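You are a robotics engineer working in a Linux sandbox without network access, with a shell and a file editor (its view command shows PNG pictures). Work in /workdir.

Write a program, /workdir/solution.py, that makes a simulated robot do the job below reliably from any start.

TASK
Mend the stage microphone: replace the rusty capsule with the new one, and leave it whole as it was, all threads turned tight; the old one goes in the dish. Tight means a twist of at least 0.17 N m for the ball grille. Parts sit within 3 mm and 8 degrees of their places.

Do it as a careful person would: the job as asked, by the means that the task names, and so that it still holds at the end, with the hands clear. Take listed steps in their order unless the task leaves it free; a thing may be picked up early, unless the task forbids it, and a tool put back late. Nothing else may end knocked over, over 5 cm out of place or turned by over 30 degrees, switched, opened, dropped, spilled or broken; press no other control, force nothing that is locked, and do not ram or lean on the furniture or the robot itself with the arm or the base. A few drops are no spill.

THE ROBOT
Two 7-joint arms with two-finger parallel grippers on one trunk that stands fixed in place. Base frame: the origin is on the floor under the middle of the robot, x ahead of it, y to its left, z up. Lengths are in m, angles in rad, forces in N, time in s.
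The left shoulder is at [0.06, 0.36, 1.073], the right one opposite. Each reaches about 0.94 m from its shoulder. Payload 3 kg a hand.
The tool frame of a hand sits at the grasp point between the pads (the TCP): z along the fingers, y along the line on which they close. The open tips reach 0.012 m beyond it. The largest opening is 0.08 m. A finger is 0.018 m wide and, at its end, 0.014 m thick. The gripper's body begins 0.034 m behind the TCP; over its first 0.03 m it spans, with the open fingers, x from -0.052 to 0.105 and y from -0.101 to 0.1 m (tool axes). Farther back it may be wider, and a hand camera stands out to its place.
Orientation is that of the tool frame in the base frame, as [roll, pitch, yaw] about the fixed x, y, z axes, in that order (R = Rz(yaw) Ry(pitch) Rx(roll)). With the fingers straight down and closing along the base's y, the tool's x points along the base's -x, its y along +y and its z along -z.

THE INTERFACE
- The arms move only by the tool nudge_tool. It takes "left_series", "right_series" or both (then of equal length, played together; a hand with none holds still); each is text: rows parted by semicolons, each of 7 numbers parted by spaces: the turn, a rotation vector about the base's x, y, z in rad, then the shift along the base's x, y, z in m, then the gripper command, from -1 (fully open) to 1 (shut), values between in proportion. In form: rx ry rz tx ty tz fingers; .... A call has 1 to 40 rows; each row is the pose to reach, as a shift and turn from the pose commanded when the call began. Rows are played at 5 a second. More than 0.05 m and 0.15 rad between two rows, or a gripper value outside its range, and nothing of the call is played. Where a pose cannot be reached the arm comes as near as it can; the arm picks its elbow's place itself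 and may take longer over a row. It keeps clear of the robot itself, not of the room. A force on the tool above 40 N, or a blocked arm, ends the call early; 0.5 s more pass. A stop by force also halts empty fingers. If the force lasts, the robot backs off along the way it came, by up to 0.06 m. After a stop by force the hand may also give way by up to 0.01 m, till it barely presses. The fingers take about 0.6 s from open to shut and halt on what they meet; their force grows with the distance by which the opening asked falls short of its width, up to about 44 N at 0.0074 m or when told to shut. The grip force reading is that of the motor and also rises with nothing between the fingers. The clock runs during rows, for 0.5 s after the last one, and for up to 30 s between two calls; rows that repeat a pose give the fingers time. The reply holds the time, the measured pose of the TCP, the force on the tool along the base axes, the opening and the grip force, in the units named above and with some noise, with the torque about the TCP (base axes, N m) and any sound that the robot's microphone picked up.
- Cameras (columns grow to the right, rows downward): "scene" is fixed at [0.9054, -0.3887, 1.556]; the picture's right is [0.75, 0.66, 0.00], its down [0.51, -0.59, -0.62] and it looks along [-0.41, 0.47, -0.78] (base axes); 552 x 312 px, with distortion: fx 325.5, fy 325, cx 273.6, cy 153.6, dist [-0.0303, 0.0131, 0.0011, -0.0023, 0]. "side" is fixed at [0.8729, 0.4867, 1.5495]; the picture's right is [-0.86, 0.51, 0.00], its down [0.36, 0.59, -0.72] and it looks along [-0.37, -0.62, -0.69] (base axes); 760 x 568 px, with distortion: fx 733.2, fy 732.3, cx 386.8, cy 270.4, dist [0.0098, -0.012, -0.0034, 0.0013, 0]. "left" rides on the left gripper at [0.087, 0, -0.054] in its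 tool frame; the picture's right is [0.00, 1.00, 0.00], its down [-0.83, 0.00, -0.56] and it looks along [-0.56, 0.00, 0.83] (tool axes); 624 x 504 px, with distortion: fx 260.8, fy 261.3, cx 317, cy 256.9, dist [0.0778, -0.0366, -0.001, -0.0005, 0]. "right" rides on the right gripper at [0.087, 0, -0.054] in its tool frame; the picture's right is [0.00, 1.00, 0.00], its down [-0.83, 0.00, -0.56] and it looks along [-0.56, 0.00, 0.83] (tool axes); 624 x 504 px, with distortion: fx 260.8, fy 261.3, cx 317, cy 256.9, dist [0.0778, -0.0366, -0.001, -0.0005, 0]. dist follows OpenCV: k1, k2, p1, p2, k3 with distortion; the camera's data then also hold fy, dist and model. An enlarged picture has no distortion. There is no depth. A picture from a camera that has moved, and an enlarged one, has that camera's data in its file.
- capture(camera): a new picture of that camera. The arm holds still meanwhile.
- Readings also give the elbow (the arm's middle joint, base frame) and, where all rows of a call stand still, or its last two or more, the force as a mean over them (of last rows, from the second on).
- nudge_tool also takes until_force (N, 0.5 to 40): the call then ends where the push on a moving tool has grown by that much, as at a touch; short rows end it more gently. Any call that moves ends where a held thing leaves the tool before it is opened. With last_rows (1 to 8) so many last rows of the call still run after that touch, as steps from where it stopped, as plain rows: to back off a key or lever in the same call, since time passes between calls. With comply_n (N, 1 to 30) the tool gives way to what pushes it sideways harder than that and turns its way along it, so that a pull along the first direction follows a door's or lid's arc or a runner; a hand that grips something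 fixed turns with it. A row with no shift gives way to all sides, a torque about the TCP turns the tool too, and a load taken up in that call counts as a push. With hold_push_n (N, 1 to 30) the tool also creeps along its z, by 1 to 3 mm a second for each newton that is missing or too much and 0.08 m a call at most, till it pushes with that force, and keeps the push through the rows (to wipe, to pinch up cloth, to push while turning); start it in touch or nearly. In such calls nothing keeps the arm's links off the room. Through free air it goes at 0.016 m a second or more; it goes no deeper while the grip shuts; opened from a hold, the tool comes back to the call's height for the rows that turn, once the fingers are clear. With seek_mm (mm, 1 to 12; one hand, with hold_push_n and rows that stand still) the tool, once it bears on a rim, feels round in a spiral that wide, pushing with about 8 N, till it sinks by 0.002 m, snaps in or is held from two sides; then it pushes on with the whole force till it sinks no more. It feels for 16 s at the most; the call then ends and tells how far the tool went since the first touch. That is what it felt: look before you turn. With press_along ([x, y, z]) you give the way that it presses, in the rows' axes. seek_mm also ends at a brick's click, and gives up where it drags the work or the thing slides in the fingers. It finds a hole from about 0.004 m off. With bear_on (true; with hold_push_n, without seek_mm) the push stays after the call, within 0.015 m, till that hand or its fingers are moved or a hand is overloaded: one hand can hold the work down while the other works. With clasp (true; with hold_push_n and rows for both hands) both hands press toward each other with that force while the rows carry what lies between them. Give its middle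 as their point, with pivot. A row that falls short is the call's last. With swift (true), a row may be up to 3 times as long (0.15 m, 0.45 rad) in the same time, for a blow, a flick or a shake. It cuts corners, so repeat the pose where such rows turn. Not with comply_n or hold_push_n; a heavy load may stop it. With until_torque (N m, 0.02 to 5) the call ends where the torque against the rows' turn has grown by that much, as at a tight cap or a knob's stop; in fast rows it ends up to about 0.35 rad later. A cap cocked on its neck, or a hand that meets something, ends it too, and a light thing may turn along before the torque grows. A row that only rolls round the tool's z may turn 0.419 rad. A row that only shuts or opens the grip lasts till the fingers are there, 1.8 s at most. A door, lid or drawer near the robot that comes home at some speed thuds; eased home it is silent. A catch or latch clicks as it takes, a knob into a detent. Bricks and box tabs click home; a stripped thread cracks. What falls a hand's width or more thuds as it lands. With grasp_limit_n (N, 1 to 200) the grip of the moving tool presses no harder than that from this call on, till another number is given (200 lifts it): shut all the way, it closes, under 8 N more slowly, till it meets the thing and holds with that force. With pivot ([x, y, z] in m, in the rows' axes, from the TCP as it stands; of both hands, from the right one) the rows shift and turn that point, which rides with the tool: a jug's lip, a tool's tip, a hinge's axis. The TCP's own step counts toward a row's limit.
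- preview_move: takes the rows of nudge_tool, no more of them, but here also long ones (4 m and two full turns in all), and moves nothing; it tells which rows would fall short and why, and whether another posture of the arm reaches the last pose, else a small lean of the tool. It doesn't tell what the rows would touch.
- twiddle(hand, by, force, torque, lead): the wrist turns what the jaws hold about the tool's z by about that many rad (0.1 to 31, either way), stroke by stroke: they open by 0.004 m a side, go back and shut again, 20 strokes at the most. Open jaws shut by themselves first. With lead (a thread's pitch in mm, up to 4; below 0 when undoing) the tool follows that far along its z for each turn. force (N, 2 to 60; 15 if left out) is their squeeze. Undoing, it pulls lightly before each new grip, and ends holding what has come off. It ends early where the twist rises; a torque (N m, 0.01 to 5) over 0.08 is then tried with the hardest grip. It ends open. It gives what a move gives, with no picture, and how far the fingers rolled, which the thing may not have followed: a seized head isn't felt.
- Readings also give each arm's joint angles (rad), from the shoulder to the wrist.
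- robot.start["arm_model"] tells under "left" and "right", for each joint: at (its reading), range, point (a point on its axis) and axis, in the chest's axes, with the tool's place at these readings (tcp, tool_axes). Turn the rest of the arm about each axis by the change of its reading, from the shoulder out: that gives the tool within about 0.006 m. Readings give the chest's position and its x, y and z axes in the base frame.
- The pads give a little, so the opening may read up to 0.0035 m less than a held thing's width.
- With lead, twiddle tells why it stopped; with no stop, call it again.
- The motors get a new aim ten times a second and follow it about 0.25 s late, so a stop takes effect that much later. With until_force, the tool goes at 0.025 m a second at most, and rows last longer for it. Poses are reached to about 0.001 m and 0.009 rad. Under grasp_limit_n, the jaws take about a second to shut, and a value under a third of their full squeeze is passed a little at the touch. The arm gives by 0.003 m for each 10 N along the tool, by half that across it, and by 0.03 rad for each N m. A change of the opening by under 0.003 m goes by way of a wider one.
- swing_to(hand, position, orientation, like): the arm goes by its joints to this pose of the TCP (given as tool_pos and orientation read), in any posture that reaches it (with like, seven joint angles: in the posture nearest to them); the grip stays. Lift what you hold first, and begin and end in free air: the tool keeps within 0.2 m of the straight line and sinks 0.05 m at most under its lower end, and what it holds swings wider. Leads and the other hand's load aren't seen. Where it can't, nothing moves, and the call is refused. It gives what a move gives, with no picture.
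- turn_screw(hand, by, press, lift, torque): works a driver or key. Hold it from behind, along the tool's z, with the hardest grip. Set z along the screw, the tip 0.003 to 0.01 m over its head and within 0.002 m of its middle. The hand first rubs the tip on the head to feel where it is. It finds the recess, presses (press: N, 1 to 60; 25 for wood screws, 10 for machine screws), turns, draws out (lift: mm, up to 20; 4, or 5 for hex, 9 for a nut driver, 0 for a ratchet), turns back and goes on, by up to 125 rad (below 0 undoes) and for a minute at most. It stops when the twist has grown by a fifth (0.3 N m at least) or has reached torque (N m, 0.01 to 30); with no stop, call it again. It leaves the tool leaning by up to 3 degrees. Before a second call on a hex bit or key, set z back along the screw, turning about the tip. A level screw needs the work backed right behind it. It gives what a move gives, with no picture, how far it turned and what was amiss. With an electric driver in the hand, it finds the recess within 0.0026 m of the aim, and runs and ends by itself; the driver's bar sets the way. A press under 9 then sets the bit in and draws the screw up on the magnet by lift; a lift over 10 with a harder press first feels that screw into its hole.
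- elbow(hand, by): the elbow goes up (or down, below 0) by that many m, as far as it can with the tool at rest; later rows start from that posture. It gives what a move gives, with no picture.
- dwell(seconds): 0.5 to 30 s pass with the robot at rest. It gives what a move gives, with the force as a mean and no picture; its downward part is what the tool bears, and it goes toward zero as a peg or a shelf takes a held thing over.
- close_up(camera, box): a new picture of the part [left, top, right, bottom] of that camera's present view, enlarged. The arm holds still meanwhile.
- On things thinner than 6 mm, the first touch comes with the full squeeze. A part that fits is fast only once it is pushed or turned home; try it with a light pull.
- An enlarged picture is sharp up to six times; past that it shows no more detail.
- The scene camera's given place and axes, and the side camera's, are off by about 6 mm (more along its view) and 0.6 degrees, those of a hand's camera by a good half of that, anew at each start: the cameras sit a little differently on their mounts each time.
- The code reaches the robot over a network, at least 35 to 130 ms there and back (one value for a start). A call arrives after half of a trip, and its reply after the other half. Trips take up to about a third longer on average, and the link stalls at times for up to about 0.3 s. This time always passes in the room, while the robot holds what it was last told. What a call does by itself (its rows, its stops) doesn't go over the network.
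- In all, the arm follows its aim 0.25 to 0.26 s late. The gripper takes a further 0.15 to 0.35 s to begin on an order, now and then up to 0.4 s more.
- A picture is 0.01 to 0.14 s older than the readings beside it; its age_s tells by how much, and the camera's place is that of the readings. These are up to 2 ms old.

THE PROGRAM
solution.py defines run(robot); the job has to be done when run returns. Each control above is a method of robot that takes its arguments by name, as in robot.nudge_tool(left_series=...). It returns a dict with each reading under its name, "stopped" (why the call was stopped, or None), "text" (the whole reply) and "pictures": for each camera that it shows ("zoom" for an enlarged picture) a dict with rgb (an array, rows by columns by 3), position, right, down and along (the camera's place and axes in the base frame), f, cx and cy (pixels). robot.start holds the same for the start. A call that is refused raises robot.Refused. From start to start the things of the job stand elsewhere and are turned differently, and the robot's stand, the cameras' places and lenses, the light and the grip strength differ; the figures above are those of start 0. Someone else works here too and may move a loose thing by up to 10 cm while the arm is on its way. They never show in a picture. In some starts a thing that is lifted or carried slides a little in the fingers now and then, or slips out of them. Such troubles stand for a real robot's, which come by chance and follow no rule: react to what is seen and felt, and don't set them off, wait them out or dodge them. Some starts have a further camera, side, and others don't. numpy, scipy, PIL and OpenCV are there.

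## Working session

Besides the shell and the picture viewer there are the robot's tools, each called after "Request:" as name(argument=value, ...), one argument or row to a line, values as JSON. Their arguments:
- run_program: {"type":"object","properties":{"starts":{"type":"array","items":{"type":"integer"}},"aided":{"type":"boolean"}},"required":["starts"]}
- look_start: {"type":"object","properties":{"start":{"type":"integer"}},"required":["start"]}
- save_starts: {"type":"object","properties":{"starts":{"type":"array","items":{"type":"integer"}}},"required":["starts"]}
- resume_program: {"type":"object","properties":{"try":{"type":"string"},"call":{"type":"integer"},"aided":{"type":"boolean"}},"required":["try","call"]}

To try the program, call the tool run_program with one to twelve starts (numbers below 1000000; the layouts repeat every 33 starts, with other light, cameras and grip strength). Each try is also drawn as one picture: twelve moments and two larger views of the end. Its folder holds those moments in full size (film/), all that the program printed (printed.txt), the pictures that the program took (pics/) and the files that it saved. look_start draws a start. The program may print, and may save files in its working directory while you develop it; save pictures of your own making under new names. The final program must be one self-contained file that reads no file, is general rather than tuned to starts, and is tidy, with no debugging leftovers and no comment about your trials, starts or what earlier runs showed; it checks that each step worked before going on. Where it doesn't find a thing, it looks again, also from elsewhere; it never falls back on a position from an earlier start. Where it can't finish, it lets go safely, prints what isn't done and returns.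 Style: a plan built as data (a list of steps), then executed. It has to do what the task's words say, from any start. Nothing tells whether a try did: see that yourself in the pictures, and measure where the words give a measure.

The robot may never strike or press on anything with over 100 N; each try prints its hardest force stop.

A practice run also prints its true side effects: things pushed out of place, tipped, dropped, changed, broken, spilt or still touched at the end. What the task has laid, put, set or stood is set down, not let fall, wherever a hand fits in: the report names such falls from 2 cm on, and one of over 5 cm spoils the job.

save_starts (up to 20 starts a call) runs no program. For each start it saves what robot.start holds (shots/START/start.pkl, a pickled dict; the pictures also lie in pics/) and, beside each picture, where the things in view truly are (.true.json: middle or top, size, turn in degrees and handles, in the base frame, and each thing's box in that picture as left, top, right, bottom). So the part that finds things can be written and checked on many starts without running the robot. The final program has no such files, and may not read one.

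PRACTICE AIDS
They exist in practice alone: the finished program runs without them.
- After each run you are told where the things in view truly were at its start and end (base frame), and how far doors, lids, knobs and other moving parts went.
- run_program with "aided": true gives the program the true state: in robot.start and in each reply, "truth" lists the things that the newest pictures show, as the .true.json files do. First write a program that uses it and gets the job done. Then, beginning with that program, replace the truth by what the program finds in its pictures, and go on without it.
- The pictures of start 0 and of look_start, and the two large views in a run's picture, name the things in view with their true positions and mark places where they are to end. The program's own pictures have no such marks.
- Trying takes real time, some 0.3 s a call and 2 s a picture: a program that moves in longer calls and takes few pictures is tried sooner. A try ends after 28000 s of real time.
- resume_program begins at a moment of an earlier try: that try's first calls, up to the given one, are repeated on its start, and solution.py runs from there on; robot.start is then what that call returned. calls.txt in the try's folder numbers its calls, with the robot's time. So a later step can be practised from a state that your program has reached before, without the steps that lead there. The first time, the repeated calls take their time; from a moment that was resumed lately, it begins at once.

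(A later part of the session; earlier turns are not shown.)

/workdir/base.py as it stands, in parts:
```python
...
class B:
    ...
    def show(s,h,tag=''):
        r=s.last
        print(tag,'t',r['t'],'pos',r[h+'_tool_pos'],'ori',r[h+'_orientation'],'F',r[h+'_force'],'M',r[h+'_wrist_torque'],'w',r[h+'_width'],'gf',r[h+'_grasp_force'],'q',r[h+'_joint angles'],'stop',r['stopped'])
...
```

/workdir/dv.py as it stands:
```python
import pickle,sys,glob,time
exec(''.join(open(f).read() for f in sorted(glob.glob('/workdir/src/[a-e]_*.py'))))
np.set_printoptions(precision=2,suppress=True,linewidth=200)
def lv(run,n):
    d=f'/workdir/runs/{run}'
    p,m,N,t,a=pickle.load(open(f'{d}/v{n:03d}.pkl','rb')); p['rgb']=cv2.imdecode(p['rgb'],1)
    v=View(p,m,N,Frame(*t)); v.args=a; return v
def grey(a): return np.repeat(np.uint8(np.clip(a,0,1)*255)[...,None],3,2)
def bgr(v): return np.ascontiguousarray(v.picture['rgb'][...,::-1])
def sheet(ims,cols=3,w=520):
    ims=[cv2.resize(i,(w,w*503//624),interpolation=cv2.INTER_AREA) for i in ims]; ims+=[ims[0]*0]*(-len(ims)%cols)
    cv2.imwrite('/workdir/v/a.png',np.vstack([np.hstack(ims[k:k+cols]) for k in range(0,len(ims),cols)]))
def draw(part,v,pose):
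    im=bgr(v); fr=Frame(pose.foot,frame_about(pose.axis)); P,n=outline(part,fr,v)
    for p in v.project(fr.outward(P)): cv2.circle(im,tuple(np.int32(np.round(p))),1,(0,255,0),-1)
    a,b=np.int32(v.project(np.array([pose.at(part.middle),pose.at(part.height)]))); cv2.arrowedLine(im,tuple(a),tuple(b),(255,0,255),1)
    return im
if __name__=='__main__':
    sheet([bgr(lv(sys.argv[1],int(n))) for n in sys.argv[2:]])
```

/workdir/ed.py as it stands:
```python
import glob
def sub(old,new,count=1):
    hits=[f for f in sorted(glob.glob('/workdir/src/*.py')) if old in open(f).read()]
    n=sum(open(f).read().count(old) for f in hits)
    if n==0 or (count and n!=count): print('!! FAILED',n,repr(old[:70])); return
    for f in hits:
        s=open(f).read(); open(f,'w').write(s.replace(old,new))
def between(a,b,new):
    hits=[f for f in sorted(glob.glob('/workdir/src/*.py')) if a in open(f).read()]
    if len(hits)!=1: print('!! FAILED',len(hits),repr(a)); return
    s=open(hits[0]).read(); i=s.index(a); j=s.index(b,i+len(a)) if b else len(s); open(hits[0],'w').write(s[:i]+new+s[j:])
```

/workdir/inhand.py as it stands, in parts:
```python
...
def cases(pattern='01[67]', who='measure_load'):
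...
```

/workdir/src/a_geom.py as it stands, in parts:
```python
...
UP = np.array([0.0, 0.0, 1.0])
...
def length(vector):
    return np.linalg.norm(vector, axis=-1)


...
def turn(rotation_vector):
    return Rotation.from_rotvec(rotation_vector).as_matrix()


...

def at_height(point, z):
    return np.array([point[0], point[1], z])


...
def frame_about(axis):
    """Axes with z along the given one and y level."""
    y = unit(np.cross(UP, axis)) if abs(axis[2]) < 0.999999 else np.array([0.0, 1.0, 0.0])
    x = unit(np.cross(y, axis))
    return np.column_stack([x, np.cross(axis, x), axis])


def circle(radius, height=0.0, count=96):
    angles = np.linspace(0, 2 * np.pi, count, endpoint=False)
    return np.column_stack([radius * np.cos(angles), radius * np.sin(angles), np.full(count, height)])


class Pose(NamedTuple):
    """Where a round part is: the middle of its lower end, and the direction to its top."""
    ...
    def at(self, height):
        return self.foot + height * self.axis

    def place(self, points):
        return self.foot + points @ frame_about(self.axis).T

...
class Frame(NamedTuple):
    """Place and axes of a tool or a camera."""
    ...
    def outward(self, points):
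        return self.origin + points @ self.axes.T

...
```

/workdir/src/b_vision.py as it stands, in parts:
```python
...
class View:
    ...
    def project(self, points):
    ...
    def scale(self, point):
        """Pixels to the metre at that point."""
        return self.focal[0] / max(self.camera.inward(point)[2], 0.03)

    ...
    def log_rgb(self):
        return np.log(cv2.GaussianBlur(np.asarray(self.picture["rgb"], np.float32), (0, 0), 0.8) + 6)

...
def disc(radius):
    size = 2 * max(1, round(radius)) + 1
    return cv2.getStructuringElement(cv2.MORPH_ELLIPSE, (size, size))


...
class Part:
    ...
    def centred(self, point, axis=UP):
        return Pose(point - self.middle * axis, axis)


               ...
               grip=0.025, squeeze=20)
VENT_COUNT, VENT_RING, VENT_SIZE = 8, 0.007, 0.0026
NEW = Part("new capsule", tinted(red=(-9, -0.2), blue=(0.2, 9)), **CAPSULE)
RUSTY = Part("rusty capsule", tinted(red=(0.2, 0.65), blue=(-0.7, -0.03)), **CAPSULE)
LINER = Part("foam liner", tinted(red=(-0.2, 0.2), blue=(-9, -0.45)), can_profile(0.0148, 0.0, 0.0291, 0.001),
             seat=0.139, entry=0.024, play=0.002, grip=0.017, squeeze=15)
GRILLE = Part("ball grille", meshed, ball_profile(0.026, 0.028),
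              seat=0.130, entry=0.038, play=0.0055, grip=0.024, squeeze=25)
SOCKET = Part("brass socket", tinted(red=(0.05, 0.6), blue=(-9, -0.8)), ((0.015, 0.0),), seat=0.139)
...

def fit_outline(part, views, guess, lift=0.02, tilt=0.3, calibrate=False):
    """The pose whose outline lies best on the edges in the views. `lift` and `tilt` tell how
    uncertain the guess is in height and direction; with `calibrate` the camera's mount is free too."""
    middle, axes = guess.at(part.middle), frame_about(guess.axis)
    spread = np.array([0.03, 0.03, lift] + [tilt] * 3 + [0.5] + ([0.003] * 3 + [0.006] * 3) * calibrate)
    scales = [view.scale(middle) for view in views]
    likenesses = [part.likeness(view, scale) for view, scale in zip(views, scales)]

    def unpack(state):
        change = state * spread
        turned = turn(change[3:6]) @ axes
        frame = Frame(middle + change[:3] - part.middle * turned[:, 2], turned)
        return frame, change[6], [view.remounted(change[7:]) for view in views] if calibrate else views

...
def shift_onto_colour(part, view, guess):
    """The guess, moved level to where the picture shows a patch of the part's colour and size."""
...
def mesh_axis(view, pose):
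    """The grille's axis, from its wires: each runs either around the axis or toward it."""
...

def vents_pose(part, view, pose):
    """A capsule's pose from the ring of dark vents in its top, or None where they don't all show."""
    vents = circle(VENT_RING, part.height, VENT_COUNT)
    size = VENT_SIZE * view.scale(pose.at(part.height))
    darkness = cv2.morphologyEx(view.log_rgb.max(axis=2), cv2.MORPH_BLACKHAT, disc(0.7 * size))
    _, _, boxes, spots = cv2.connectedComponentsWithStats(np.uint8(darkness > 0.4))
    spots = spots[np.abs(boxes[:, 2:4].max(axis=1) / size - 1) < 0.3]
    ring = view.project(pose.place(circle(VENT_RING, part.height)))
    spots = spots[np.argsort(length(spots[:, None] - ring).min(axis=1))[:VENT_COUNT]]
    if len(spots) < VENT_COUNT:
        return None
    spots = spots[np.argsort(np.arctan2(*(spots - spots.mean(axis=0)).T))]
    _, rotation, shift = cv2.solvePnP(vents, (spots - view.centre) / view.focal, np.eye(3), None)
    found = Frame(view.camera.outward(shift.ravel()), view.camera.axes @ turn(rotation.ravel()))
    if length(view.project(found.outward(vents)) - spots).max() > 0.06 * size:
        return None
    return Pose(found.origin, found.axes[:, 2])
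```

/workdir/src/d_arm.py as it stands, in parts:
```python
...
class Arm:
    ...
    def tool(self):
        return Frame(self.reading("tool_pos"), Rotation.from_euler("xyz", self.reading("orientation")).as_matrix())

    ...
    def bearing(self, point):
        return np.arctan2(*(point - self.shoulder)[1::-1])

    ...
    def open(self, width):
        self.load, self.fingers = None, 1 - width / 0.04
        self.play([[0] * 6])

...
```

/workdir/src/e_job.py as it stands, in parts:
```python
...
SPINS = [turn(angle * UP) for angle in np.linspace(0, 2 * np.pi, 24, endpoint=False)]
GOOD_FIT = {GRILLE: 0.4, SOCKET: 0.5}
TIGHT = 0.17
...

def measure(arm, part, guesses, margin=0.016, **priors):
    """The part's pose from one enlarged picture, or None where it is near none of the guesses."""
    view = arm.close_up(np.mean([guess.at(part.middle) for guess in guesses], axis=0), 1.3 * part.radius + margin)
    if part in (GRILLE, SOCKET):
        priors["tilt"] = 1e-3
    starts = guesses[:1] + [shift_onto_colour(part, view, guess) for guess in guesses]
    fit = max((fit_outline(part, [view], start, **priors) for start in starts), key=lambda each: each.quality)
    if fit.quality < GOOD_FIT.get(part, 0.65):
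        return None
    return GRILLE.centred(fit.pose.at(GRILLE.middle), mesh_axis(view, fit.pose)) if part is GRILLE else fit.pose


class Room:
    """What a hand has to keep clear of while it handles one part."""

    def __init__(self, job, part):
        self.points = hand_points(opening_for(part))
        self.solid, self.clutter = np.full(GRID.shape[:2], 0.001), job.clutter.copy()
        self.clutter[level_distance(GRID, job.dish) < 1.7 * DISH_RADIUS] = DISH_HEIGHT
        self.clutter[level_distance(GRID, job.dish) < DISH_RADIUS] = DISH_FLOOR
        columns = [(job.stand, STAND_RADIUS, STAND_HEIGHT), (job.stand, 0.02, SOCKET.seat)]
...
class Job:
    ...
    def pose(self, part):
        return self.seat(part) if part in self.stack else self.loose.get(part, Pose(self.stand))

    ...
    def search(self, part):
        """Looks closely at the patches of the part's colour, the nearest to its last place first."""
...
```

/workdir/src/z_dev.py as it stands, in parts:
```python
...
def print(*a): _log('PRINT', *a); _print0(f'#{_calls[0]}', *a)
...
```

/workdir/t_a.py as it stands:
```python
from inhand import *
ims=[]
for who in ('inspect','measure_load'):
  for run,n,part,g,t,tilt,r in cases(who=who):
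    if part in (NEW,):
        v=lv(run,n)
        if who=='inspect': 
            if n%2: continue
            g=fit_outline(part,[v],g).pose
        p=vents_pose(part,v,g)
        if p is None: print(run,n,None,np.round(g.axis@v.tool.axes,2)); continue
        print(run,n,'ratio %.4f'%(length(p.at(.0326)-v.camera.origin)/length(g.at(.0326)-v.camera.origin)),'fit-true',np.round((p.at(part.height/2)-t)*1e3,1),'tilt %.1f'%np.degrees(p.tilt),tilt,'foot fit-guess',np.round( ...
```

View /workdir/v/a.png

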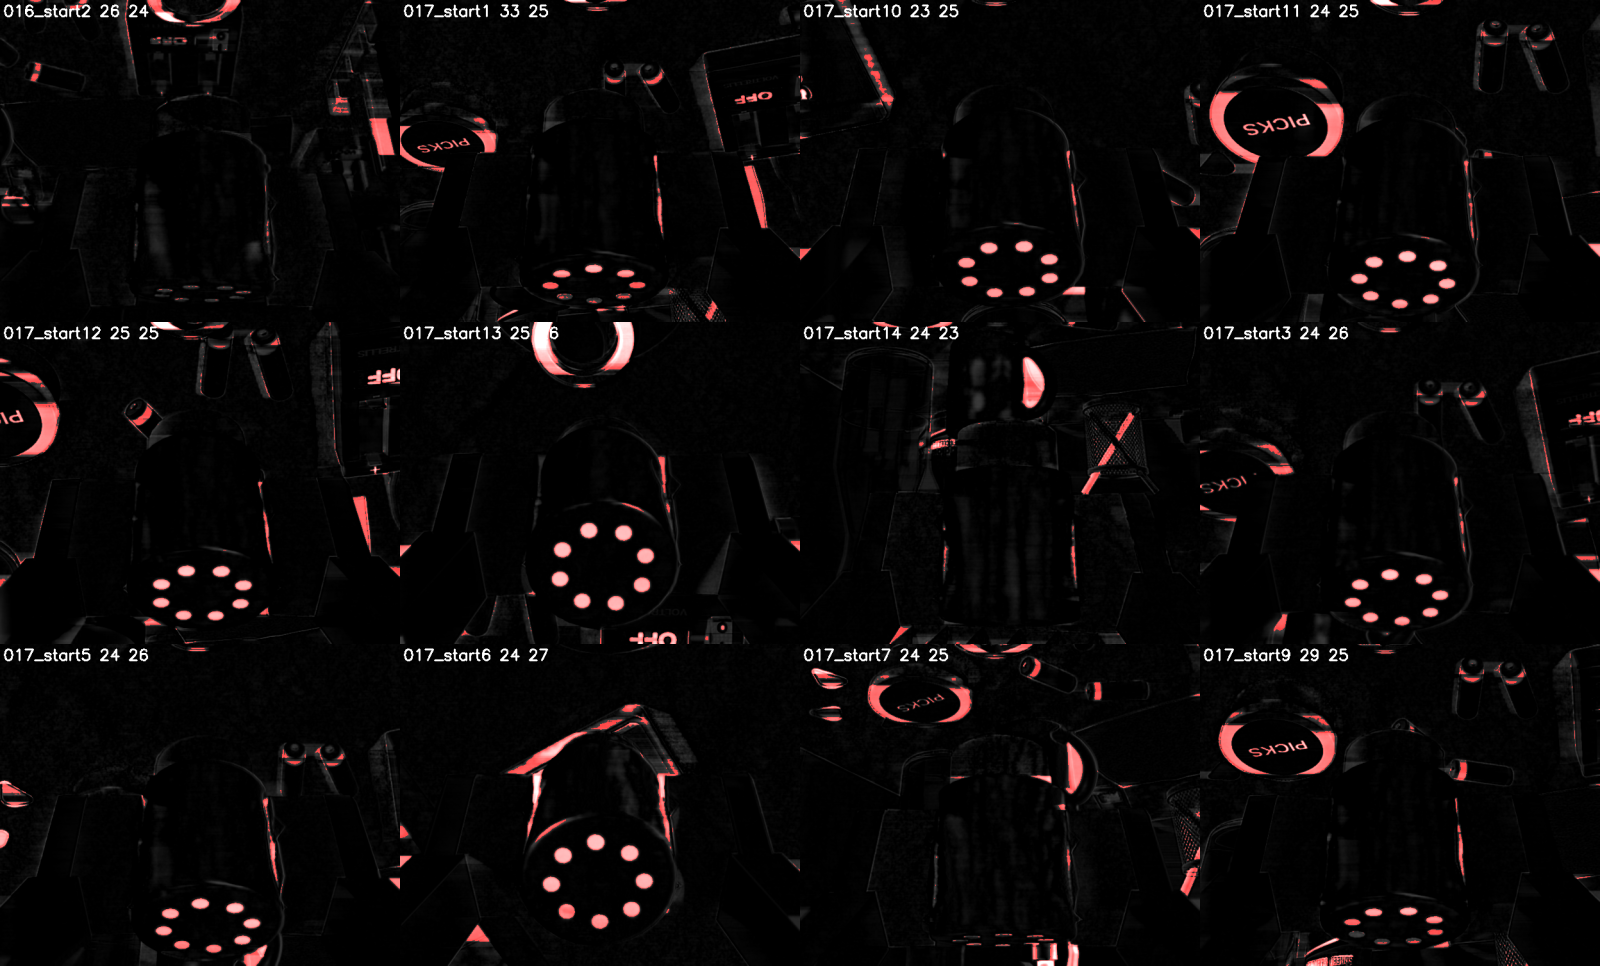

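```bash
cd /workdir && cat > e_.py <<'E'
from ed import *
sub('''    darkness = cv2.morphologyEx(view.log_rgb.max(axis=2), cv2.MORPH_BLACKHAT, disc(0.7 * size))
    _, _, boxes, spots = cv2.connectedComponentsWithStats(np.uint8(darkness > 0.4))
''','''    paint = 2 * view.log_rgb[..., 2] - view.log_rgb[..., 0]
    gaps = cv2.morphologyEx(paint, cv2.MORPH_BLACKHAT, np.ones((1, int(size) * 2 + 1), np.uint8))
    _, _, boxes, spots = cv2.connectedComponentsWithStats(np.uint8(gaps > 0.15 + 0.4 * cv2.dilate(gaps, disc(3))))
''')
E
python e_.py; python t_a.py
```

```text
016_start2 24 ratio 0.9986 fit-true [1.4 0.6 0.7] tilt 0.2 0.0 foot fit-guess [-0.2 -0.  -0.1] y -1.6 axis [-34.4  -0.2 -93.9]
017_start11 22 ratio 0.9982 fit-true [0.9 0.4 0.4] tilt 0.3 0.0 foot fit-guess [ 0.3  0.  -0.3] y -5.1 axis [  -0.2   -0.5 -100. ]
017_start13 26 ratio 0.9987 fit-true [ 0.1  1.5 -0.3] tilt 0.2 0.0 foot fit-guess [ 0.3 -0.1 -0.1] y -1.3 axis [ 27.3   0.5 -96.2]
017_start13 28 ratio 1.0003 fit-true [-0.   1.3 -0.2] tilt 0.1 0.0 foot fit-guess [ 0.2  0.  -0. ] y 0.5 axis [   0.3   -0.2 -100. ]
017_start14 22 ratio 0.9943 fit-true [-0.   0.5  0.8] tilt 0.4 0.0 foot fit-guess [ 0.3  0.  -0.7] y -5.2 axis [-50.6   0.2 -86.2]
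017_start3 22 ratio 0.9963 fit-true [ 0.6 -0.5  0.5] tilt 0.2 0.0 foot fit-guess [ -1.6 -11.9   0.7] y -9.5 axis [  -0.3    0.2 -100. ]
017_start5 22 ratio 1.0024 fit-true [0.8 0.  0.2] tilt 0.2 0.0 foot fit-guess [-0.2 -0.   0.1] y -2.6 axis [   0.1   -0.1 -100. ]
017_start6 22 None [ 0.21 -0.01 -0.98]
017_start7 22 ratio 0.9964 fit-true [-0.2  0.1  0.6] tilt 0.2 0.0 foot fit-guess [ 0.1 -0.  -0.4] y 0.6 axis [-34.6  -0.2 -93.8]
016_start2 26 ratio 0.9973 fit-true [ 0.5 -0.6 -0.1] tilt 0.4 0.0 foot fit-guess [ 0. -0. -0.] y -0.1 axis [-34.3  -0.5 -93.9]
017_start1 33 ratio 0.9920 fit-true [ 0.9 -0.2  0.5] tilt 0.4 0.0 foot fit-guess [ 0.5 -1.4 -1.1] y -0.4 axis [-17.3   0.5 -98.5]
017_start1 40 ratio 0.9911 fit-true [ 1.1 -0.5 -0.1] tilt 0.2 0.0 foot fit-guess [ 0.5 -1.  -1. ] y 0.0 axis [-17.3   0.3 -98.5]
017_start1 47 ratio 0.9921 fit-true [ 0.8 -0.   0.2] tilt 0.2 0.0 foot fit-guess [ 0.5 -1.1 -0.9] y -0.1 axis [-17.2   0.4 -98.5]
017_start10 23 ratio 0.9933 fit-true [-0.4  0.9  0.5] tilt 1.1 1.0 foot fit-guess [ 1.2  0.9 -0.4] y 0.5 axis [   0.2    0.4 -100. ]
017_start10 30 ratio 0.9892 fit-true [-1.3  1.3 -0.3] tilt 0.8 1.0 foot fit-guess [ 1.5  0.7 -0.3] y 0.4 axis [   0.2    0.2 -100. ]
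017_start11 24 ratio 1.0028 fit-true [1.5 0.5 0.5] tilt 0.8 1.0 foot fit-guess [-0.2  1.1 -0.5] y 0.7 axis [  -0.2   -0.8 -100. ]
017_start12 25 ratio 0.9969 fit-true [ 0.4 -0.9  0.1] tilt 0.6 0.0 foot fit-guess [ 0.4 -0.3 -0.3] y -0.7 axis [  -0.4   -0.1 -100. ]
017_start12 32 ratio 0.9979 fit-true [ 0.8 -0.6  0.8] tilt 0.5 0.0 foot fit-guess [ 0.5 -0.4  0.2] y -0.9 axis [  -0.7   -0.5 -100. ]
017_start12 39 ratio 0.9973 fit-true [ 0.8 -0.2  0.7] tilt 0.6 0.0 foot fit-guess [ 0.5 -0.  -0.2] y -0.5 axis [  -0.6   -0.4 -100. ]
017_start13 25 ratio 1.0028 fit-true [-0.1  1.1 -0.2] tilt 0.4 0.0 foot fit-guess [-0.4  0.5 -0.4] y 1.0 axis [ 33.6   0.3 -94.2]
017_start14 24 None [-0.5  -0.   -0.86]
017_start3 24 ratio 1.0046 fit-true [ 1.4 -0.6  0.1] tilt 0.6 1.0 foot fit-guess [-0.4 -0.8  0.2] y -0.0 axis [  -0.2    0.6 -100. ]
017_start3 31 ratio 0.9906 fit-true [ 1.5  0.3 -0.1] tilt 6.3 6.0 foot fit-guess [ 1.  -2.4 -0.6] y -0.3 axis [  -0.1    0.6 -100. ]
017_start3 38 ratio 0.9926 fit-true [ 1.3 -0.7 -0.6] tilt 5.9 6.0 foot fit-guess [ 1.  -1.7 -0.3] y -0.1 axis [  -0.3    0.5 -100. ]
017_start5 24 ratio 1.0076 fit-true [ 1.1  0.9 -0.5] tilt 0.6 1.0 foot fit-guess [-0.6  0.9 -0.4] y 0.9 axis [  -0.2   -0.1 -100. ]
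017_start5 31 ratio 1.0092 fit-true [ 1.3  0.6 -0.6] tilt 0.6 1.0 foot fit-guess [-0.6  0.9  0.1] y 1.0 axis [  -0.2   -0.1 -100. ]
017_start5 38 ratio 0.9770 fit-true [ 1.2  0.5 -0.5] tilt 7.6 7.0 foot fit-guess [ 1.4 -2.2 -1.7] y 1.2 axis [  -0.2    0.2 -100. ]
017_start6 24 ratio 0.9948 fit-true [-1.  -0.2 -0.1] tilt 0.2 0.0 foot fit-guess [ 0.8 -1.3  0.2] y -0.7 axis [ 34.2  -0.2 -94. ]
017_start7 24 None [-0.34  0.   -0.94]
017_start7 31 ratio 0.9355 fit-true [-0.6  0.6  0. ] tilt 3.6 3.0 foot fit-guess [ 2.9  0.  -4.3] y 0.0 axis [-33.7   0.5 -94.2]
017_start7 38 ratio 0.9365 fit-true [-0.2 -0.5  0.2] tilt 3.9 4.0 foot fit-guess [ 3.1 -1.  -4. ] y -0.1 axis [-33.6   0.4 -94.2]
017_start9 29 ratio 0.9886 fit-true [-1.6 -0.5  0.2] tilt 0.9 1.0 foot fit-guess [ 1.3 -1.3 -0.9] y -0.4 axis [-16.8  -0.2 -98.6]
017_start9 36 ratio 0.9003 fit-true [-1.4 -0.4  0.4] tilt 7.7 8.0 foot fit-guess [ 4.1 -0.9 -6.7] y -0.4 axis [-17.   -0.2 -98.5]
017_start9 43 ratio 0.9000 fit-true [-1.3  0.3 -0.5] tilt 7.6 8.0 foot fit-guess [ 3.9 -0.7 -6.7] y -0.2 axis [-17.   -0.1 -98.5]
```

```bash
cd /workdir && cp -r src src_v1 && cat > e_.py <<'E'
from ed import *
# ---- vision
sub('''def fit_outline(part, views, guess, lift=0.02, tilt=0.3, calibrate=False):
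    """The pose whose outline lies best on the edges in the views. `lift` and `tilt` tell how
    uncertain the guess is in height and direction; with `calibrate` the camera's mount is free too."""
    middle, axes = guess.at(part.middle), frame_about(guess.axis)
    spread = np.array([0.03, 0.03, lift]''','''def fit_outline(part, views, guess, away=0.03, lift=0.02, tilt=0.3, calibrate=False):
    """The pose whose outline lies best on the edges in the views. `away`, `lift` and `tilt` tell how
    uncertain the guess is in distance, height and direction; `calibrate` frees the camera's mount too."""
    middle, axes = guess.at(part.middle), frame_about(guess.axis)
    ways = turn(bearing(views[0].camera.origin, middle) * UP)
    spread = np.array([away, 0.03, lift]''')
sub("frame = Frame(middle + change[:3] - part.middle","frame = Frame(middle + ways @ change[:3] - part.middle")
sub('''def at_height(''','''def bearing(start, end):
    return np.arctan2(end[1] - start[1], end[0] - start[0])


def at_height(''')
sub("        return np.arctan2(*(point - self.shoulder)[1::-1])","        return bearing(self.shoulder, point)")
sub("VENT_COUNT, VENT_RING, VENT_SIZE = 8, 0.007, 0.0026\n","VENTS, VENT_SIZE = circle(0.007, 0.0329, 8), 0.0026\n")
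between('def vents_pose(',None,'''def vents_pose(view, pose):
    """The new capsule's pose from the ring of vents in its top, or None where they don't all show."""
    size = VENT_SIZE * view.scale(pose.at(NEW.height))
    paint = 2 * view.log_rgb[..., 2] - view.log_rgb[..., 0]
    gaps = cv2.morphologyEx(paint, cv2.MORPH_BLACKHAT, np.ones((1, 2 * int(size) + 1), np.uint8))
    _, _, boxes, spots = cv2.connectedComponentsWithStats(np.uint8(gaps > 0.15 + 0.4 * cv2.dilate(gaps, disc(3))))
    spots = spots[np.abs(boxes[:, 2:4].max(axis=1) / size - 1) < 0.3]
    if size < 12 or len(spots) < len(VENTS):
        return None
    spots = spots[np.argsort(length(spots[:, None] - view.project(pose.place(VENTS))).min(axis=1))[:len(VENTS)]]
    spots = spots[np.argsort(np.arctan2(*(spots - spots.mean(axis=0)).T))]
    _, rotation, shift = cv2.solvePnP(VENTS, (spots - view.centre) / view.focal, np.eye(3), None)
    found = Frame(view.camera.outward(shift.ravel()), view.camera.axes @ turn(rotation.ravel()))
    agree = length(view.project(found.outward(VENTS)) - spots).max() < 0.06 * size
    return Pose(found.origin, found.axes[:, 2]) if agree else None

''')
between('def measure(arm','class Room','''def measure(arm, part, guesses, margin=0.016, **priors):
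    """The part's pose from one enlarged picture, or None where it is near none of the guesses."""
    view = arm.close_up(np.mean([guess.at(part.middle) for guess in guesses], axis=0), 1.3 * part.radius + margin)
    good = GOOD_FIT[part]
    if part in (GRILLE, SOCKET):
        priors.update(tilt=1e-3)
    if part is NEW and arm.load is part:    # its gloss mirrors the hand, which blurs its outline
        priors.update(tilt=1e-3, away=1e-4)
        good = 0.35
    starts = guesses[:1] + [shift_onto_colour(part, view, guess) for guess in guesses]
    fit = max((fit_outline(part, [view], start, **priors) for start in starts), key=lambda each: each.quality)
    if part is NEW and (pose := vents_pose(view, fit.pose)):
        return pose
    if fit.quality < good:
        return None
    return GRILLE.centred(fit.pose.at(GRILLE.middle), mesh_axis(view, fit.pose)) if part is GRILLE else fit.pose


''')
sub("GOOD_FIT = {GRILLE: 0.4, SOCKET: 0.5}","GOOD_FIT = {NEW: 0.65, RUSTY: 0.65, LINER: 0.65, GRILLE: 0.4, SOCKET: 0.5}")
sub("GOOD_FIT.get(part, 0.65)","GOOD_FIT[part]")
E
python e_.py; cat > t_a.py <<'E'
from inhand import *
class A:
    def __init__(s,v,l): s.v=v; s.load=l
    def close_up(s,*a): return s.v
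f0=fit_outline; Q=[]
import dv
def f1(*a,**k):
    f=f0(*a,**k); Q.append(f.quality); return f
dv.fit_outline=f1
for run,n,part,g,t,tilt,r in sorted(cases(),key=lambda c:c[2].name):
    if length(t-g.at(part.height/2))>0.0035: continue
    v=lv(run,n); Q.clear()
    if len(sys.argv)>1:
        dv.vents_pose=lambda *a: None
        if part is not NEW: continue
    p=measure(A(v,part),part,[Pose(g.foot-s*UP,g.axis) for s in (0,.01,.02)],lift=0.008)
    if p is None: print(run,n,part.name[:5],None,np.round(Q,2)); continue
    print(run,n,part.name[:5],'q%.2f'%max(Q),'fit-true',np.round((p.at(part.height/2)-t)*1e3,1),'tilt %.1f'%np.degrees(p.tilt),tilt,'foot-guess',np.round((p.foot-g.foot)@v.tool.axes*1e3,1))
E
python t_a.py | sed -E 's/ +/ /g'; echo; python t_a.py nov| sed -E 's/ +/ /g'
```

```text
016_start2 18 ball q0.74 fit-true [ 0.9 0.5 -0.1] tilt 2.0 2.0 foot-guess [-0.1 -1. 0.7]
016_start2 34 ball q0.79 fit-true [ 1.5 -0.3 0.3] tilt 3.5 4.0 foot-guess [ 1.1 -1.3 2.4]
017_start1 18 ball q0.75 fit-true [ 1.2 -0. -0. ] tilt 1.7 1.0 foot-guess [-1.5 -0.5 0.7]
017_start10 15 ball q0.72 fit-true [-0.9 0.8 0. ] tilt 0.8 1.0 foot-guess [0.2 0.3 0.5]
017_start10 44 ball q0.68 fit-true [-0.5 1.1 -0.7] tilt 0.4 1.0 foot-guess [0.7 0.8 0.3]
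017_start11 16 ball q0.68 fit-true [0.9 0.4 0.6] tilt 0.7 1.0 foot-guess [-1.1 -0.3 -0.2]
017_start11 32 ball q0.82 fit-true [ 1.1 0.5 -0.2] tilt 0.6 1.0 foot-guess [1.2 1.7 0.4]
017_start12 17 ball q0.80 fit-true [ 0.2 -0.5 0.1] tilt 0.8 0.0 foot-guess [-0.8 -0. 0.3]
017_start13 17 ball q0.65 fit-true [0.4 0.8 0.5] tilt 0.8 0.0 foot-guess [-1.3 0.1 0.6]
017_start13 33 ball q0.59 fit-true [-0.1 0.9 0. ] tilt 0.9 0.0 foot-guess [0.3 1.5 0.3]
017_start14 16 ball q0.71 fit-true [ 0.9 0.5 -0.7] tilt 0.7 1.0 foot-guess [0.6 0.3 0.8]
017_start14 32 ball q0.57 fit-true [ 0.7 -0.2 -0.2] tilt 0.8 0.0 foot-guess [-0.4 -0.1 0.1]
017_start3 16 ball q0.60 fit-true [ 0.7 0.2 -0.3] tilt 0.2 1.0 foot-guess [-0.8 1. 0.9]
017_start3 46 ball q0.73 fit-true [ 0.9 -0.4 -0.8] tilt 0.3 1.0 foot-guess [-0.3 -0.3 0.2]
017_start5 16 ball q0.71 fit-true [ 0.5 0.5 -0.5] tilt 1.3 1.0 foot-guess [-1.7 -0.2 0.6]
017_start6 16 ball q0.64 fit-true [-0.9 0.2 -0.2] tilt 1.1 1.0 foot-guess [-0.4 1.8 0.5]
017_start6 32 ball q0.67 fit-true [-0.7 0.4 0.2] tilt 0.9 1.0 foot-guess [-0.7 -0.1 0.2]
017_start6 37 ball q0.61 fit-true [-0.2 0.3 0.1] tilt 0.8 1.0 foot-guess [-0.2 0.4 -0.2]
017_start7 16 ball q0.73 fit-true [-0.7 0.5 -0.2] tilt 1.8 1.0 foot-guess [-1.7 -0.1 0.2]
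017_start8 17 ball q0.64 fit-true [ 1. 0.4 -0.3] tilt 0.3 1.0 foot-guess [-0.3 0.3 0.1]
017_start9 16 ball q0.70 fit-true [-1.5 -0.2 0.1] tilt 1.0 0.0 foot-guess [0. 1.1 0.4]
016_start2 20 foam q0.82 fit-true [ 0.2 0.7 -0.6] tilt 2.0 1.0 foot-guess [0.3 0.7 0.3]
016_start2 30 foam q0.93 fit-true [ 1.3 -0.5 -0.1] tilt 0.6 0.0 foot-guess [0.2 0.7 0.5]
017_start1 20 foam q0.96 fit-true [ 1.4 0.1 -0.5] tilt 0.2 0.0 foot-guess [ 0.4 -1.7 -0.3]
017_start10 17 foam q0.89 fit-true [-0.3 1.1 -0.2] tilt 0.2 0.0 foot-guess [ 0.2 0.9 -0.7]
017_start10 34 foam q0.94 fit-true [-0. 1.1 -0.4] tilt 0.5 1.0 foot-guess [ 1. 0.3 -0.4]
017_start10 40 foam q0.96 fit-true [-0.5 1.3 -0.8] tilt 0.2 0.0 foot-guess [-0.3 0.1 -0.2]
017_start11 18 foam q0.75 fit-true [1.5 0.8 0.1] tilt 0.5 1.0 foot-guess [-1.4 -0.2 -0.3]
017_start11 28 foam q0.81 fit-true [ 1. 0.6 -0.5] tilt 0.2 0.0 foot-guess [2.1 1. 0.3]
017_start12 19 foam q1.00 fit-true [ 0.9 -0.7 -0. ] tilt 0.9 0.0 foot-guess [ 0. -1.2 -0.2]
017_start13 19 foam q0.91 fit-true [-0.2 0.9 -0.6] tilt 0.7 1.0 foot-guess [-0.4 1.1 -0.1]
017_start13 29 foam q0.97 fit-true [ 0.1 0.9 -0.3] tilt 0.5 0.0 foot-guess [ 0.4 -0.4 0.1]
017_start14 18 foam q0.74 fit-true [ 0.2 -0.2 -0.2] tilt 1.3 1.0 foot-guess [0.1 0.2 0.1]
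017_start14 28 foam q0.71 fit-true [ 0.1 -0.2 -1. ] tilt 0.2 1.0 foot-guess [-0.7 0.3 0.4]
017_start3 18 foam q0.91 fit-true [1.5 0.3 0. ] tilt 0.7 0.0 foot-guess [ 0. 0.3 -0.2]
017_start3 42 foam q0.97 fit-true [ 0.8 -0.4 -1. ] tilt 0.6 1.0 foot-guess [-0.3 1. 0.6]
017_start5 18 foam q0.81 fit-true [ 1. 1.7 -0.9] tilt 0.4 0.0 foot-guess [-0.4 0.1 0.3]
017_start6 18 foam q0.80 fit-true [-1. 0.6 -0.8] tilt 0.7 1.0 foot-guess [0.9 0.4 0.3]
017_start6 28 foam q0.99 fit-true [-0.5 0.4 -0.5] tilt 0.2 0.0 foot-guess [-0.8 -0.2 0.2]
017_start7 18 foam q0.72 fit-true [-0.4 -0.1 -0.7] tilt 0.1 0.0 foot-guess [-0. 0.5 -0. ]
017_start9 18 foam q0.99 fit-true [-1. -0.5 -0.9] tilt 0.7 1.0 foot-guess [ 0.8 -0.4 0.3]
016_start2 26 new c q0.60 fit-true [ 0.5 -0.6 -0.4] tilt 0.4 0.0 foot-guess [ 0.2 -0. 0.2]
017_start1 33 new c q0.50 fit-true [ 1.5 -0.3 0.1] tilt 0.0 0.0 foot-guess [-0.1 -1.2 -0.6]
017_start1 40 new c q0.51 fit-true [ 1.7 -0.6 -0.5] tilt 0.0 0.0 foot-guess [-0.1 -1. -0.4]
017_start1 47 new c q0.49 fit-true [-1.8 0.7 1.9] tilt 0.0 0.0 foot-guess [ 2.7 -1.1 -3.1]
017_start10 23 new c q0.85 fit-true [-0.4 0.9 0.2] tilt 1.1 1.0 foot-guess [ 1.2 0.9 -0.1]
017_start10 30 new c q0.88 fit-true [-1.3 1.3 -0.6] tilt 0.8 1.0 foot-guess [ 1.5 0.7 -0. ]
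017_start11 24 new c q0.63 fit-true [1.5 0.5 0.2] tilt 0.8 1.0 foot-guess [-0.2 1.1 -0.2]
017_start12 25 new c q0.84 fit-true [ 0.4 -0.9 -0.2] tilt 0.6 0.0 foot-guess [ 0.4 -0.3 -0. ]
017_start12 32 new c q0.85 fit-true [ 0.8 -0.6 0.5] tilt 0.5 0.0 foot-guess [ 0.5 -0.4 0.5]
017_start12 39 new c q0.83 fit-true [ 0.8 -0.2 0.4] tilt 0.6 0.0 foot-guess [ 0.5 -0. 0.1]
017_start13 25 new c q0.94 fit-true [-0.1 1.1 -0.5] tilt 0.4 0.0 foot-guess [-0.5 0.5 -0.1]
017_start14 24 new c q0.91 fit-true [ 0.6 0.8 -0.3] tilt 0.0 0.0 foot-guess [-0.3 2. -0.4]
017_start3 24 new c q0.81 fit-true [ 1.4 -0.6 -0.2] tilt 0.6 1.0 foot-guess [-0.4 -0.8 0.5]
017_start3 31 new c q0.81 fit-true [ 1.5 0.3 -0.4] tilt 6.3 6.0 foot-guess [ 1. -2.4 -0.3]
017_start3 38 new c q0.80 fit-true [ 1.3 -0.7 -0.9] tilt 5.9 6.0 foot-guess [ 1. -1.7 0. ]
017_start5 24 new c q0.58 fit-true [ 1.1 0.9 -0.8] tilt 0.6 1.0 foot-guess [-0.6 0.9 -0.1]
017_start5 31 new c q0.61 fit-true [ 1.3 0.6 -0.9] tilt 0.6 1.0 foot-guess [-0.6 0.9 0.4]
017_start5 38 new c q0.57 fit-true [ 1.2 0.5 -0.8] tilt 7.6 7.0 foot-guess [ 1.4 -2.2 -1.4]
017_start6 24 new c q0.86 fit-true [-1. -0.2 -0.4] tilt 0.2 0.0 foot-guess [ 0.7 -1.3 0.5]
017_start7 24 new c q0.55 fit-true [ 4.5 -2.5 -2.9] tilt 0.0 0.0 foot-guess [-4.7 -0.3 4.3]
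017_start9 29 new c q0.49 fit-true [-4.1 0.2 2.1] tilt 0.0 1.0 foot-guess [ 3.3 -1.3 -3.1]
016_start2 23 rusty q0.90 fit-true [ 0.9 0. -0.8] tilt 1.8 1.0 foot-guess [0.5 0.3 0.3]
017_start1 22 rusty q0.93 fit-true [ 1.2 -0.4 -0.1] tilt 0.6 0.0 foot-guess [ 0.2 0.9 -0.1]
017_start1 30 rusty q0.95 fit-true [ 0.8 -1. 0.3] tilt 0.1 0.0 foot-guess [-0.2 -1.1 -0.3]
017_start10 20 rusty q0.95 fit-true [-0.4 0.3 -0.4] tilt 0.4 1.0 foot-guess [ 0.7 0.2 -0.3]
017_start11 21 rusty q1.00 fit-true [ 1.4 0.2 -0.5] tilt 0.4 0.0 foot-guess [ 0.8 0.5 -0.1]
017_start12 22 rusty q0.97 fit-true [ 0.5 -1.1 -0.1] tilt 0.8 1.0 foot-guess [-0. -0.1 -0.1]
017_start13 22 rusty q0.97 fit-true [1.5 0.5 0.3] tilt 0.6 1.0 foot-guess [-0.4 0.4 -0.5]
017_start14 21 rusty q1.00 fit-true [1.3 0.2 0.2] tilt 0.3 1.0 foot-guess [-0.3 -0.5 0. ]
017_start3 21 rusty q1.00 fit-true [ 1.2 -1.2 -0.5] tilt 1.0 1.0 foot-guess [0.3 0.3 0.1]
017_start5 21 rusty q1.00 fit-true [ 1.4 0.1 -0.2] tilt 0.7 1.0 foot-guess [ 0.2 0.7 -0.4]
017_start6 21 rusty q0.91 fit-true [-0.4 -0.1 -0.6] tilt 1.0 1.0 foot-guess [ 0. -0.1 -0.3]
017_start7 21 rusty q1.00 fit-true [-0.9 -0.2 0.4] tilt 0.4 0.0 foot-guess [ 0.5 0.2 -0.5]
017_start9 26 rusty q0.90 fit-true [ 0.4 0.7 -0.3] tilt 0.6 1.0 foot-guess [ 0.2 0.7 -0.7]

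016_start2 26 new c q0.60 fit-true [ 3.2 -0.5 -1.2] tilt 0.0 0.0 foot-guess [-2. 0. 1.9]
017_start1 33 new c q0.50 fit-true [ 1.5 -0.3 0.1] tilt 0.0 0.0 foot-guess [-0.1 -1.2 -0.6]
017_start1 40 new c q0.51 fit-true [ 1.7 -0.6 -0.5] tilt 0.0 0.0 foot-guess [-0.1 -1. -0.4]
017_start1 47 new c q0.49 fit-true [-1.8 0.7 1.9] tilt 0.0 0.0 foot-guess [ 2.7 -1.1 -3.1]
017_start10 23 new c q0.85 fit-true [-0.3 0.9 0.3] tilt 0.0 1.0 foot-guess [ 0.9 0.9 -0.2]
017_start10 30 new c q0.88 fit-true [-1.5 1.5 -0.3] tilt 0.0 1.0 foot-guess [ 1.6 0.6 -0.4]
017_start11 24 new c q0.63 fit-true [ 2.4 0.3 -0.3] tilt 0.0 1.0 foot-guess [-1.4 1.1 0.2]
017_start12 25 new c q0.84 fit-true [ 0.5 -0.9 -0.1] tilt 0.6 0.0 foot-guess [ 0.2 -0.2 -0.1]
017_start12 32 new c q0.85 fit-true [ 1.3 -0.7 0.3] tilt 0.0 0.0 foot-guess [-0. -0.5 0.7]
017_start12 39 new c q0.83 fit-true [ 1.1 -0.3 0.3] tilt 0.0 0.0 foot-guess [-0. -0.1 0.2]
017_start13 25 new c q0.94 fit-true [-0.7 1.1 0.3] tilt 0.0 0.0 foot-guess [ 0.2 0.4 -0.8]
017_start14 24 new c q0.91 fit-true [ 0.6 0.8 -0.3] tilt 0.0 0.0 foot-guess [-0.3 2. -0.4]
017_start3 24 new c q0.81 fit-true [ 1.1 -0.5 0.1] tilt 0.6 1.0 foot-guess [-0.1 -0.9 0.2]
017_start3 31 new c q0.81 fit-true [ 1.5 0.4 -0.3] tilt 0.0 6.0 foot-guess [ 0.9 -0.5 -0.5]
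017_start3 38 new c q0.80 fit-true [ 2.1 -0.8 -1.4] tilt 0.0 6.0 foot-guess [0. 0.1 0.5]
017_start5 24 new c q0.58 fit-true [ 2.3 0.6 -1.9] tilt 0.0 1.0 foot-guess [-2. 1.1 1. ]
017_start5 31 new c q0.61 fit-true [ 1.8 0.5 -1.2] tilt 0.0 1.0 foot-guess [-1.2 1.1 0.6]
017_start5 38 new c q0.57 fit-true [ 2.6 0.2 -1.7] tilt 0.0 7.0 foot-guess [ 0. 0.2 -0.6]
017_start6 24 new c q0.86 fit-true [-0.9 0.1 -0.1] tilt 0.6 0.0 foot-guess [ 1. -1.4 0.2]
017_start7 24 new c q0.55 fit-true [ 4.5 -2.5 -2.9] tilt 0.0 0.0 foot-guess [-4.7 -0.3 4.3]
017_start9 29 new c q0.49 fit-true [-4.1 0.2 2.1] tilt 0.0 1.0 foot-guess [ 3.3 -1.3 -3.1]
```

```bash
cd /workdir && cat > e_.py <<'E'
from ed import *
sub("VENTS, VENT_SIZE = circle(0.007, 0.0329, 8), 0.0026\n","VENT_RING, VENT_SIZE = circle(0.007, 0.0329, 96), 0.0026\nVENTS = VENT_RING[::12]\n")
sub('''    spots = spots[np.argsort(length(spots[:, None] - view.project(pose.place(VENTS))).min(axis=1))[:len(VENTS)]]
''','''    off_ring = length(spots[:, None] - view.project(pose.place(VENT_RING))).min(axis=1)
    spots = spots[np.argsort(off_ring)[:len(VENTS)]]
''')
between('def measure(arm','class Room','''def measure(arm, part, guesses, margin=0.016, **priors):
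    """The part's pose from one enlarged picture, or None where it is near none of the guesses."""
    view = arm.close_up(np.mean([guess.at(part.middle) for guess in guesses], axis=0), 1.3 * part.radius + margin)
    held, good = arm.load is part, GOOD_FIT[part]
    starts = guesses if held else guesses[:1] + [shift_onto_colour(part, view, guess) for guess in guesses]
    if part in (GRILLE, SOCKET):
        priors.update(tilt=1e-3)
    if part is NEW and held:    # its gloss mirrors the hand, which blurs its outline
        for start in starts:
            if pose := vents_pose(view, start):
                return pose
        priors.update(tilt=1e-3, away=1e-4)
        good = 0.35
    fit = max((fit_outline(part, [view], start, **priors) for start in starts), key=lambda each: each.quality)
    if fit.quality < good:
        return None
    return GRILLE.centred(fit.pose.at(GRILLE.middle), mesh_axis(view, fit.pose)) if part is GRILLE else fit.pose


''')
sub("LINER: 0.65, GRILLE","LINER: 0.55, GRILLE")
E
python e_.py; sed -i 's/(0,.01,.02)/(0,.005,.01,.015)/' t_a.py
python t_a.py | grep 'new c'| sed -E 's/ +/ /g'; echo; python t_a.py nov| sed -E 's/ +/ /g'
```

```text
016_start2 26 new c q0.57 fit-true [ 0.7 -0.5 -0.3] tilt 0.0 0.0 foot-guess [0. 0. 0.2]
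017_start1 33 new c q0.50 fit-true [ 1.5 -0.3 0.1] tilt 0.0 0.0 foot-guess [-0.1 -1.2 -0.6]
017_start1 40 new c q0.51 fit-true [ 1.7 -0.6 -0.5] tilt 0.0 0.0 foot-guess [-0.1 -1. -0.4]
017_start1 47 new c q0.48 fit-true [ 1.3 -0.1 -0.3] tilt 0.0 0.0 foot-guess [-0.1 -1. -0.4]
017_start10 23 new c q0.84 fit-true [ 0.4 0.5 -0.3] tilt 0.0 1.0 foot-guess [0. 1. 0.3]
017_start10 30 new c q0.86 fit-true [-0.2 0.8 -1.3] tilt 0.0 1.0 foot-guess [0.1 0.7 0.6]
017_start11 24 new c q0.56 fit-true [1.2 0.7 0.8] tilt 0.0 1.0 foot-guess [-0.1 1.1 -0.9]
017_start12 25 new c q0.83 fit-true [ 0.8 -0.9 -0.3] tilt 0.6 0.0 foot-guess [-0. -0.2 0.1]
017_start12 32 new c q0.85 fit-true [ 1.3 -0.7 0.3] tilt 0.0 0.0 foot-guess [-0. -0.5 0.7]
017_start12 39 new c q0.83 fit-true [ 1.1 -0.3 0.3] tilt 0.0 0.0 foot-guess [-0. -0.1 0.2]
017_start13 25 new c q0.94 fit-true [-0.7 1.1 0.3] tilt 0.0 0.0 foot-guess [ 0.2 0.4 -0.8]
017_start14 24 new c q0.91 fit-true [ 0.6 0.8 -0.3] tilt 0.0 0.0 foot-guess [-0.3 2. -0.4]
017_start3 24 new c q0.81 fit-true [ 1.1 -0.5 0.1] tilt 0.6 1.0 foot-guess [-0.1 -0.9 0.2]
017_start3 31 new c q0.81 fit-true [ 2.3 0.2 -0.9] tilt 0.0 6.0 foot-guess [ 0. -0.5 0.1]
017_start3 38 new c q0.80 fit-true [ 2.1 -0.8 -1.4] tilt 0.0 6.0 foot-guess [0. 0.1 0.5]
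017_start5 24 new c q0.58 fit-true [ 0.4 1.1 -0.1] tilt 0.0 1.0 foot-guess [-0.1 0.9 -0.7]
017_start5 31 new c q0.57 fit-true [ 0.6 0.9 -0.2] tilt 0.0 1.0 foot-guess [-0. 1.1 -0.3]
017_start5 38 new c q0.57 fit-true [ 2.6 0.2 -1.7] tilt 0.0 7.0 foot-guess [ 0. 0.2 -0.6]
017_start6 24 new c q0.84 fit-true [-1.4 -0.7 -1.4] tilt 0.6 0.0 foot-guess [-0.4 -1.4 1.1]
017_start7 24 new c q0.42 fit-true [-0.7 0.3 -0.3] tilt 0.0 0.0 foot-guess [-0. -0.4 -0.1]
017_start9 29 new c q0.46 fit-true [-0.4 -0.7 -0.5] tilt 0.0 1.0 foot-guess [ 0. -1.2 0. ]Traceback (most recent call last):
  File "/workdir/t_a.py", line 16, in <module>
    p=measure(A(v,part),part,[Pose(g.foot-s*UP,g.axis) for s in (0,.005,.01,.015)],lift=0.008)
  File "<string>", line 722, in measure
  File "<string>", line 396, in vents_pose
cv2.error: OpenCV(4.12.0) /io/opencv/modules/calib3d/src/solvepnp.cpp:835: error: (-215:Assertion failed) ( (npoints >= 4) || (npoints == 3 && flags == SOLVEPNP_ITERATIVE && useExtrinsicGuess) || (npoints >= 3 && flags == SOLVEPNP_SQPNP) ) && npoints == std::max(ipoints.checkVector(2, CV_32F), ipoints.checkVector(2, CV_64F)) in function 'solvePnPGeneric'
```

```bash
cd /workdir && sed -i 's/VENTS = VENT_RING\[::12\]/VENTS = VENT_RING[::12].copy()/' src/b_vision.py; python t_a.py | sed -E 's/ +/ /g' | awk '/new c|None/'
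```

```text
Traceback (most recent call last):
  File "/workdir/t_a.py", line 18, in <module>
    print(run,n,part.name[:5],'q%.2f'%max(Q),'fit-true',np.round((p.at(part.height/2)-t)*1e3,1),'tilt %.1f'%np.degrees(p.tilt),tilt,'foot-guess',np.round((p.foot-g.foot)@v.tool.axes*1e3,1))
                                      ~~~^^^
ValueError: max() iterable argument is empty
```

```bash
cd /workdir && sed -i 's/max(Q)/max(Q,default=9)/' t_a.py; python t_a.py | sed -E 's/ +/ /g' | awk '/new c|None/'; cat > errs.py <<'E'
import re,glob,sys,numpy as np,collections
np.set_printoptions(precision=2,suppress=True)
D=collections.defaultdict(list)
for d in sorted(glob.glob(f'runs/{sys.argv[1]}_start*')):
    prev=None
    for l in open(d+'/log.txt'):
        m=re.search(r'#(\d+) t\S+ l (\w+<\w+).* p\[(.*?)\] err\[(.*?)\]',l)
        if m:
            p=np.array([float(x) for x in m[3].split()]); e=np.array([float(x) for x in m[4].split()])
            r=p[:2]-[60,360]; r/=np.linalg.norm(r); e=np.array([e[:2]@r,r[0]*e[1]-r[1]*e[0],e[2]])
            D[m[2]].append(e)
            if m[2]=='move<lift': D['lift-shut'].append(e-prev)
            prev=e
for k,v in D.items(): print(k.ljust(22),len(v),np.median(v,0),np.std(v,0))
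E
python errs.py 017 | grep -E 'pick|lift|grip|mount|let_go'
```

```text
016_start2 26 new c q9.00 fit-true [ 0.5 -0.6 -0.4] tilt 0.4 0.0 foot-guess [ 0.1 -0. 0.3]
017_start1 33 new c q9.00 fit-true [ 0.9 -0.2 0.2] tilt 0.4 0.0 foot-guess [ 0.5 -1.4 -0.8]
017_start1 40 new c q9.00 fit-true [ 1.1 -0.5 -0.4] tilt 0.2 0.0 foot-guess [ 0.6 -1. -0.7]
017_start1 47 new c q9.00 fit-true [ 0.8 -0. -0.1] tilt 0.2 0.0 foot-guess [ 0.5 -1.1 -0.6]
017_start10 23 new c q9.00 fit-true [-0.4 0.9 0.2] tilt 1.1 1.0 foot-guess [ 1.2 0.9 -0.1]
017_start10 30 new c q9.00 fit-true [-1.3 1.3 -0.6] tilt 0.8 1.0 foot-guess [ 1.5 0.7 -0. ]
017_start11 24 new c q9.00 fit-true [1.5 0.5 0.2] tilt 0.8 1.0 foot-guess [-0.2 1.1 -0.2]
017_start12 25 new c q9.00 fit-true [ 0.4 -0.9 -0.2] tilt 0.6 0.0 foot-guess [ 0.4 -0.3 -0. ]
017_start12 32 new c q9.00 fit-true [ 0.8 -0.6 0.5] tilt 0.5 0.0 foot-guess [ 0.5 -0.4 0.5]
017_start12 39 new c q9.00 fit-true [ 0.8 -0.2 0.4] tilt 0.6 0.0 foot-guess [ 0.5 -0. 0.1]
017_start13 25 new c q9.00 fit-true [-0.1 1.1 -0.5] tilt 0.4 0.0 foot-guess [-0.5 0.5 -0.1]
017_start14 24 new c q0.91 fit-true [ 0.6 0.8 -0.3] tilt 0.0 0.0 foot-guess [-0.3 2. -0.4]
017_start3 24 new c q9.00 fit-true [ 1.4 -0.6 -0.2] tilt 0.6 1.0 foot-guess [-0.4 -0.8 0.5]
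017_start3 31 new c q9.00 fit-true [ 1.5 0.3 -0.4] tilt 6.3 6.0 foot-guess [ 1. -2.4 -0.3]
017_start3 38 new c q9.00 fit-true [ 1.3 -0.7 -0.9] tilt 5.9 6.0 foot-guess [ 1. -1.7 0. ]
017_start5 24 new c q9.00 fit-true [ 1.1 0.9 -0.8] tilt 0.6 1.0 foot-guess [-0.6 0.9 -0.1]
017_start5 31 new c q9.00 fit-true [ 1.3 0.6 -0.9] tilt 0.6 1.0 foot-guess [-0.6 0.9 0.4]
017_start5 38 new c q9.00 fit-true [ 1.2 0.5 -0.8] tilt 7.6 7.0 foot-guess [ 1.4 -2.2 -1.4]
017_start6 24 new c q9.00 fit-true [-1. -0.2 -0.4] tilt 0.2 0.0 foot-guess [ 0.7 -1.3 0.5]
017_start7 24 new c q0.42 fit-true [-0.7 0.3 -0.3] tilt 0.0 0.0 foot-guess [-0. -0.4 -0.1]
017_start9 29 new c q9.00 fit-true [-1.6 -0.5 -0.1] tilt 0.9 1.0 foot-guess [ 1.4 -1.3 -0.6]
roll<grip_grille       80 [-0.13 -0.16  0.1 ] [0.83 0.75 1.  ]
move<grip_grille       80 [-0.23 -0.09  0.15] [0.84 0.72 1.  ]
shut<grip_grille       80 [-0.14 -0.19  0.15] [0.7  0.65 0.97]
open<pick              59 [ 0.1  -0.09 -0.26] [0.65 0.63 0.67]
move<pick              56 [-0.01  0.13  0.01] [0.67 0.47 0.68]
shut<pick              56 [ 0.06 -0.11  0.07] [0.47 0.44 0.57]
move<lift              56 [-0.03  0.15 -0.21] [0.53 0.55 0.58]
lift-shut              56 [ 0.01  0.21 -0.2 ] [0.58 0.59 0.7 ]
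open<let_go            51 [0.18 0.12 0.  ] [0.51 0.43 0.73]
move<let_go            51 [ 0.19 -0.11 -0.1 ] [0.54 0.65 0.74]
move<mount             82 [ 0.09 -0.05  0.4 ] [0.6  0.63 4.47]
```

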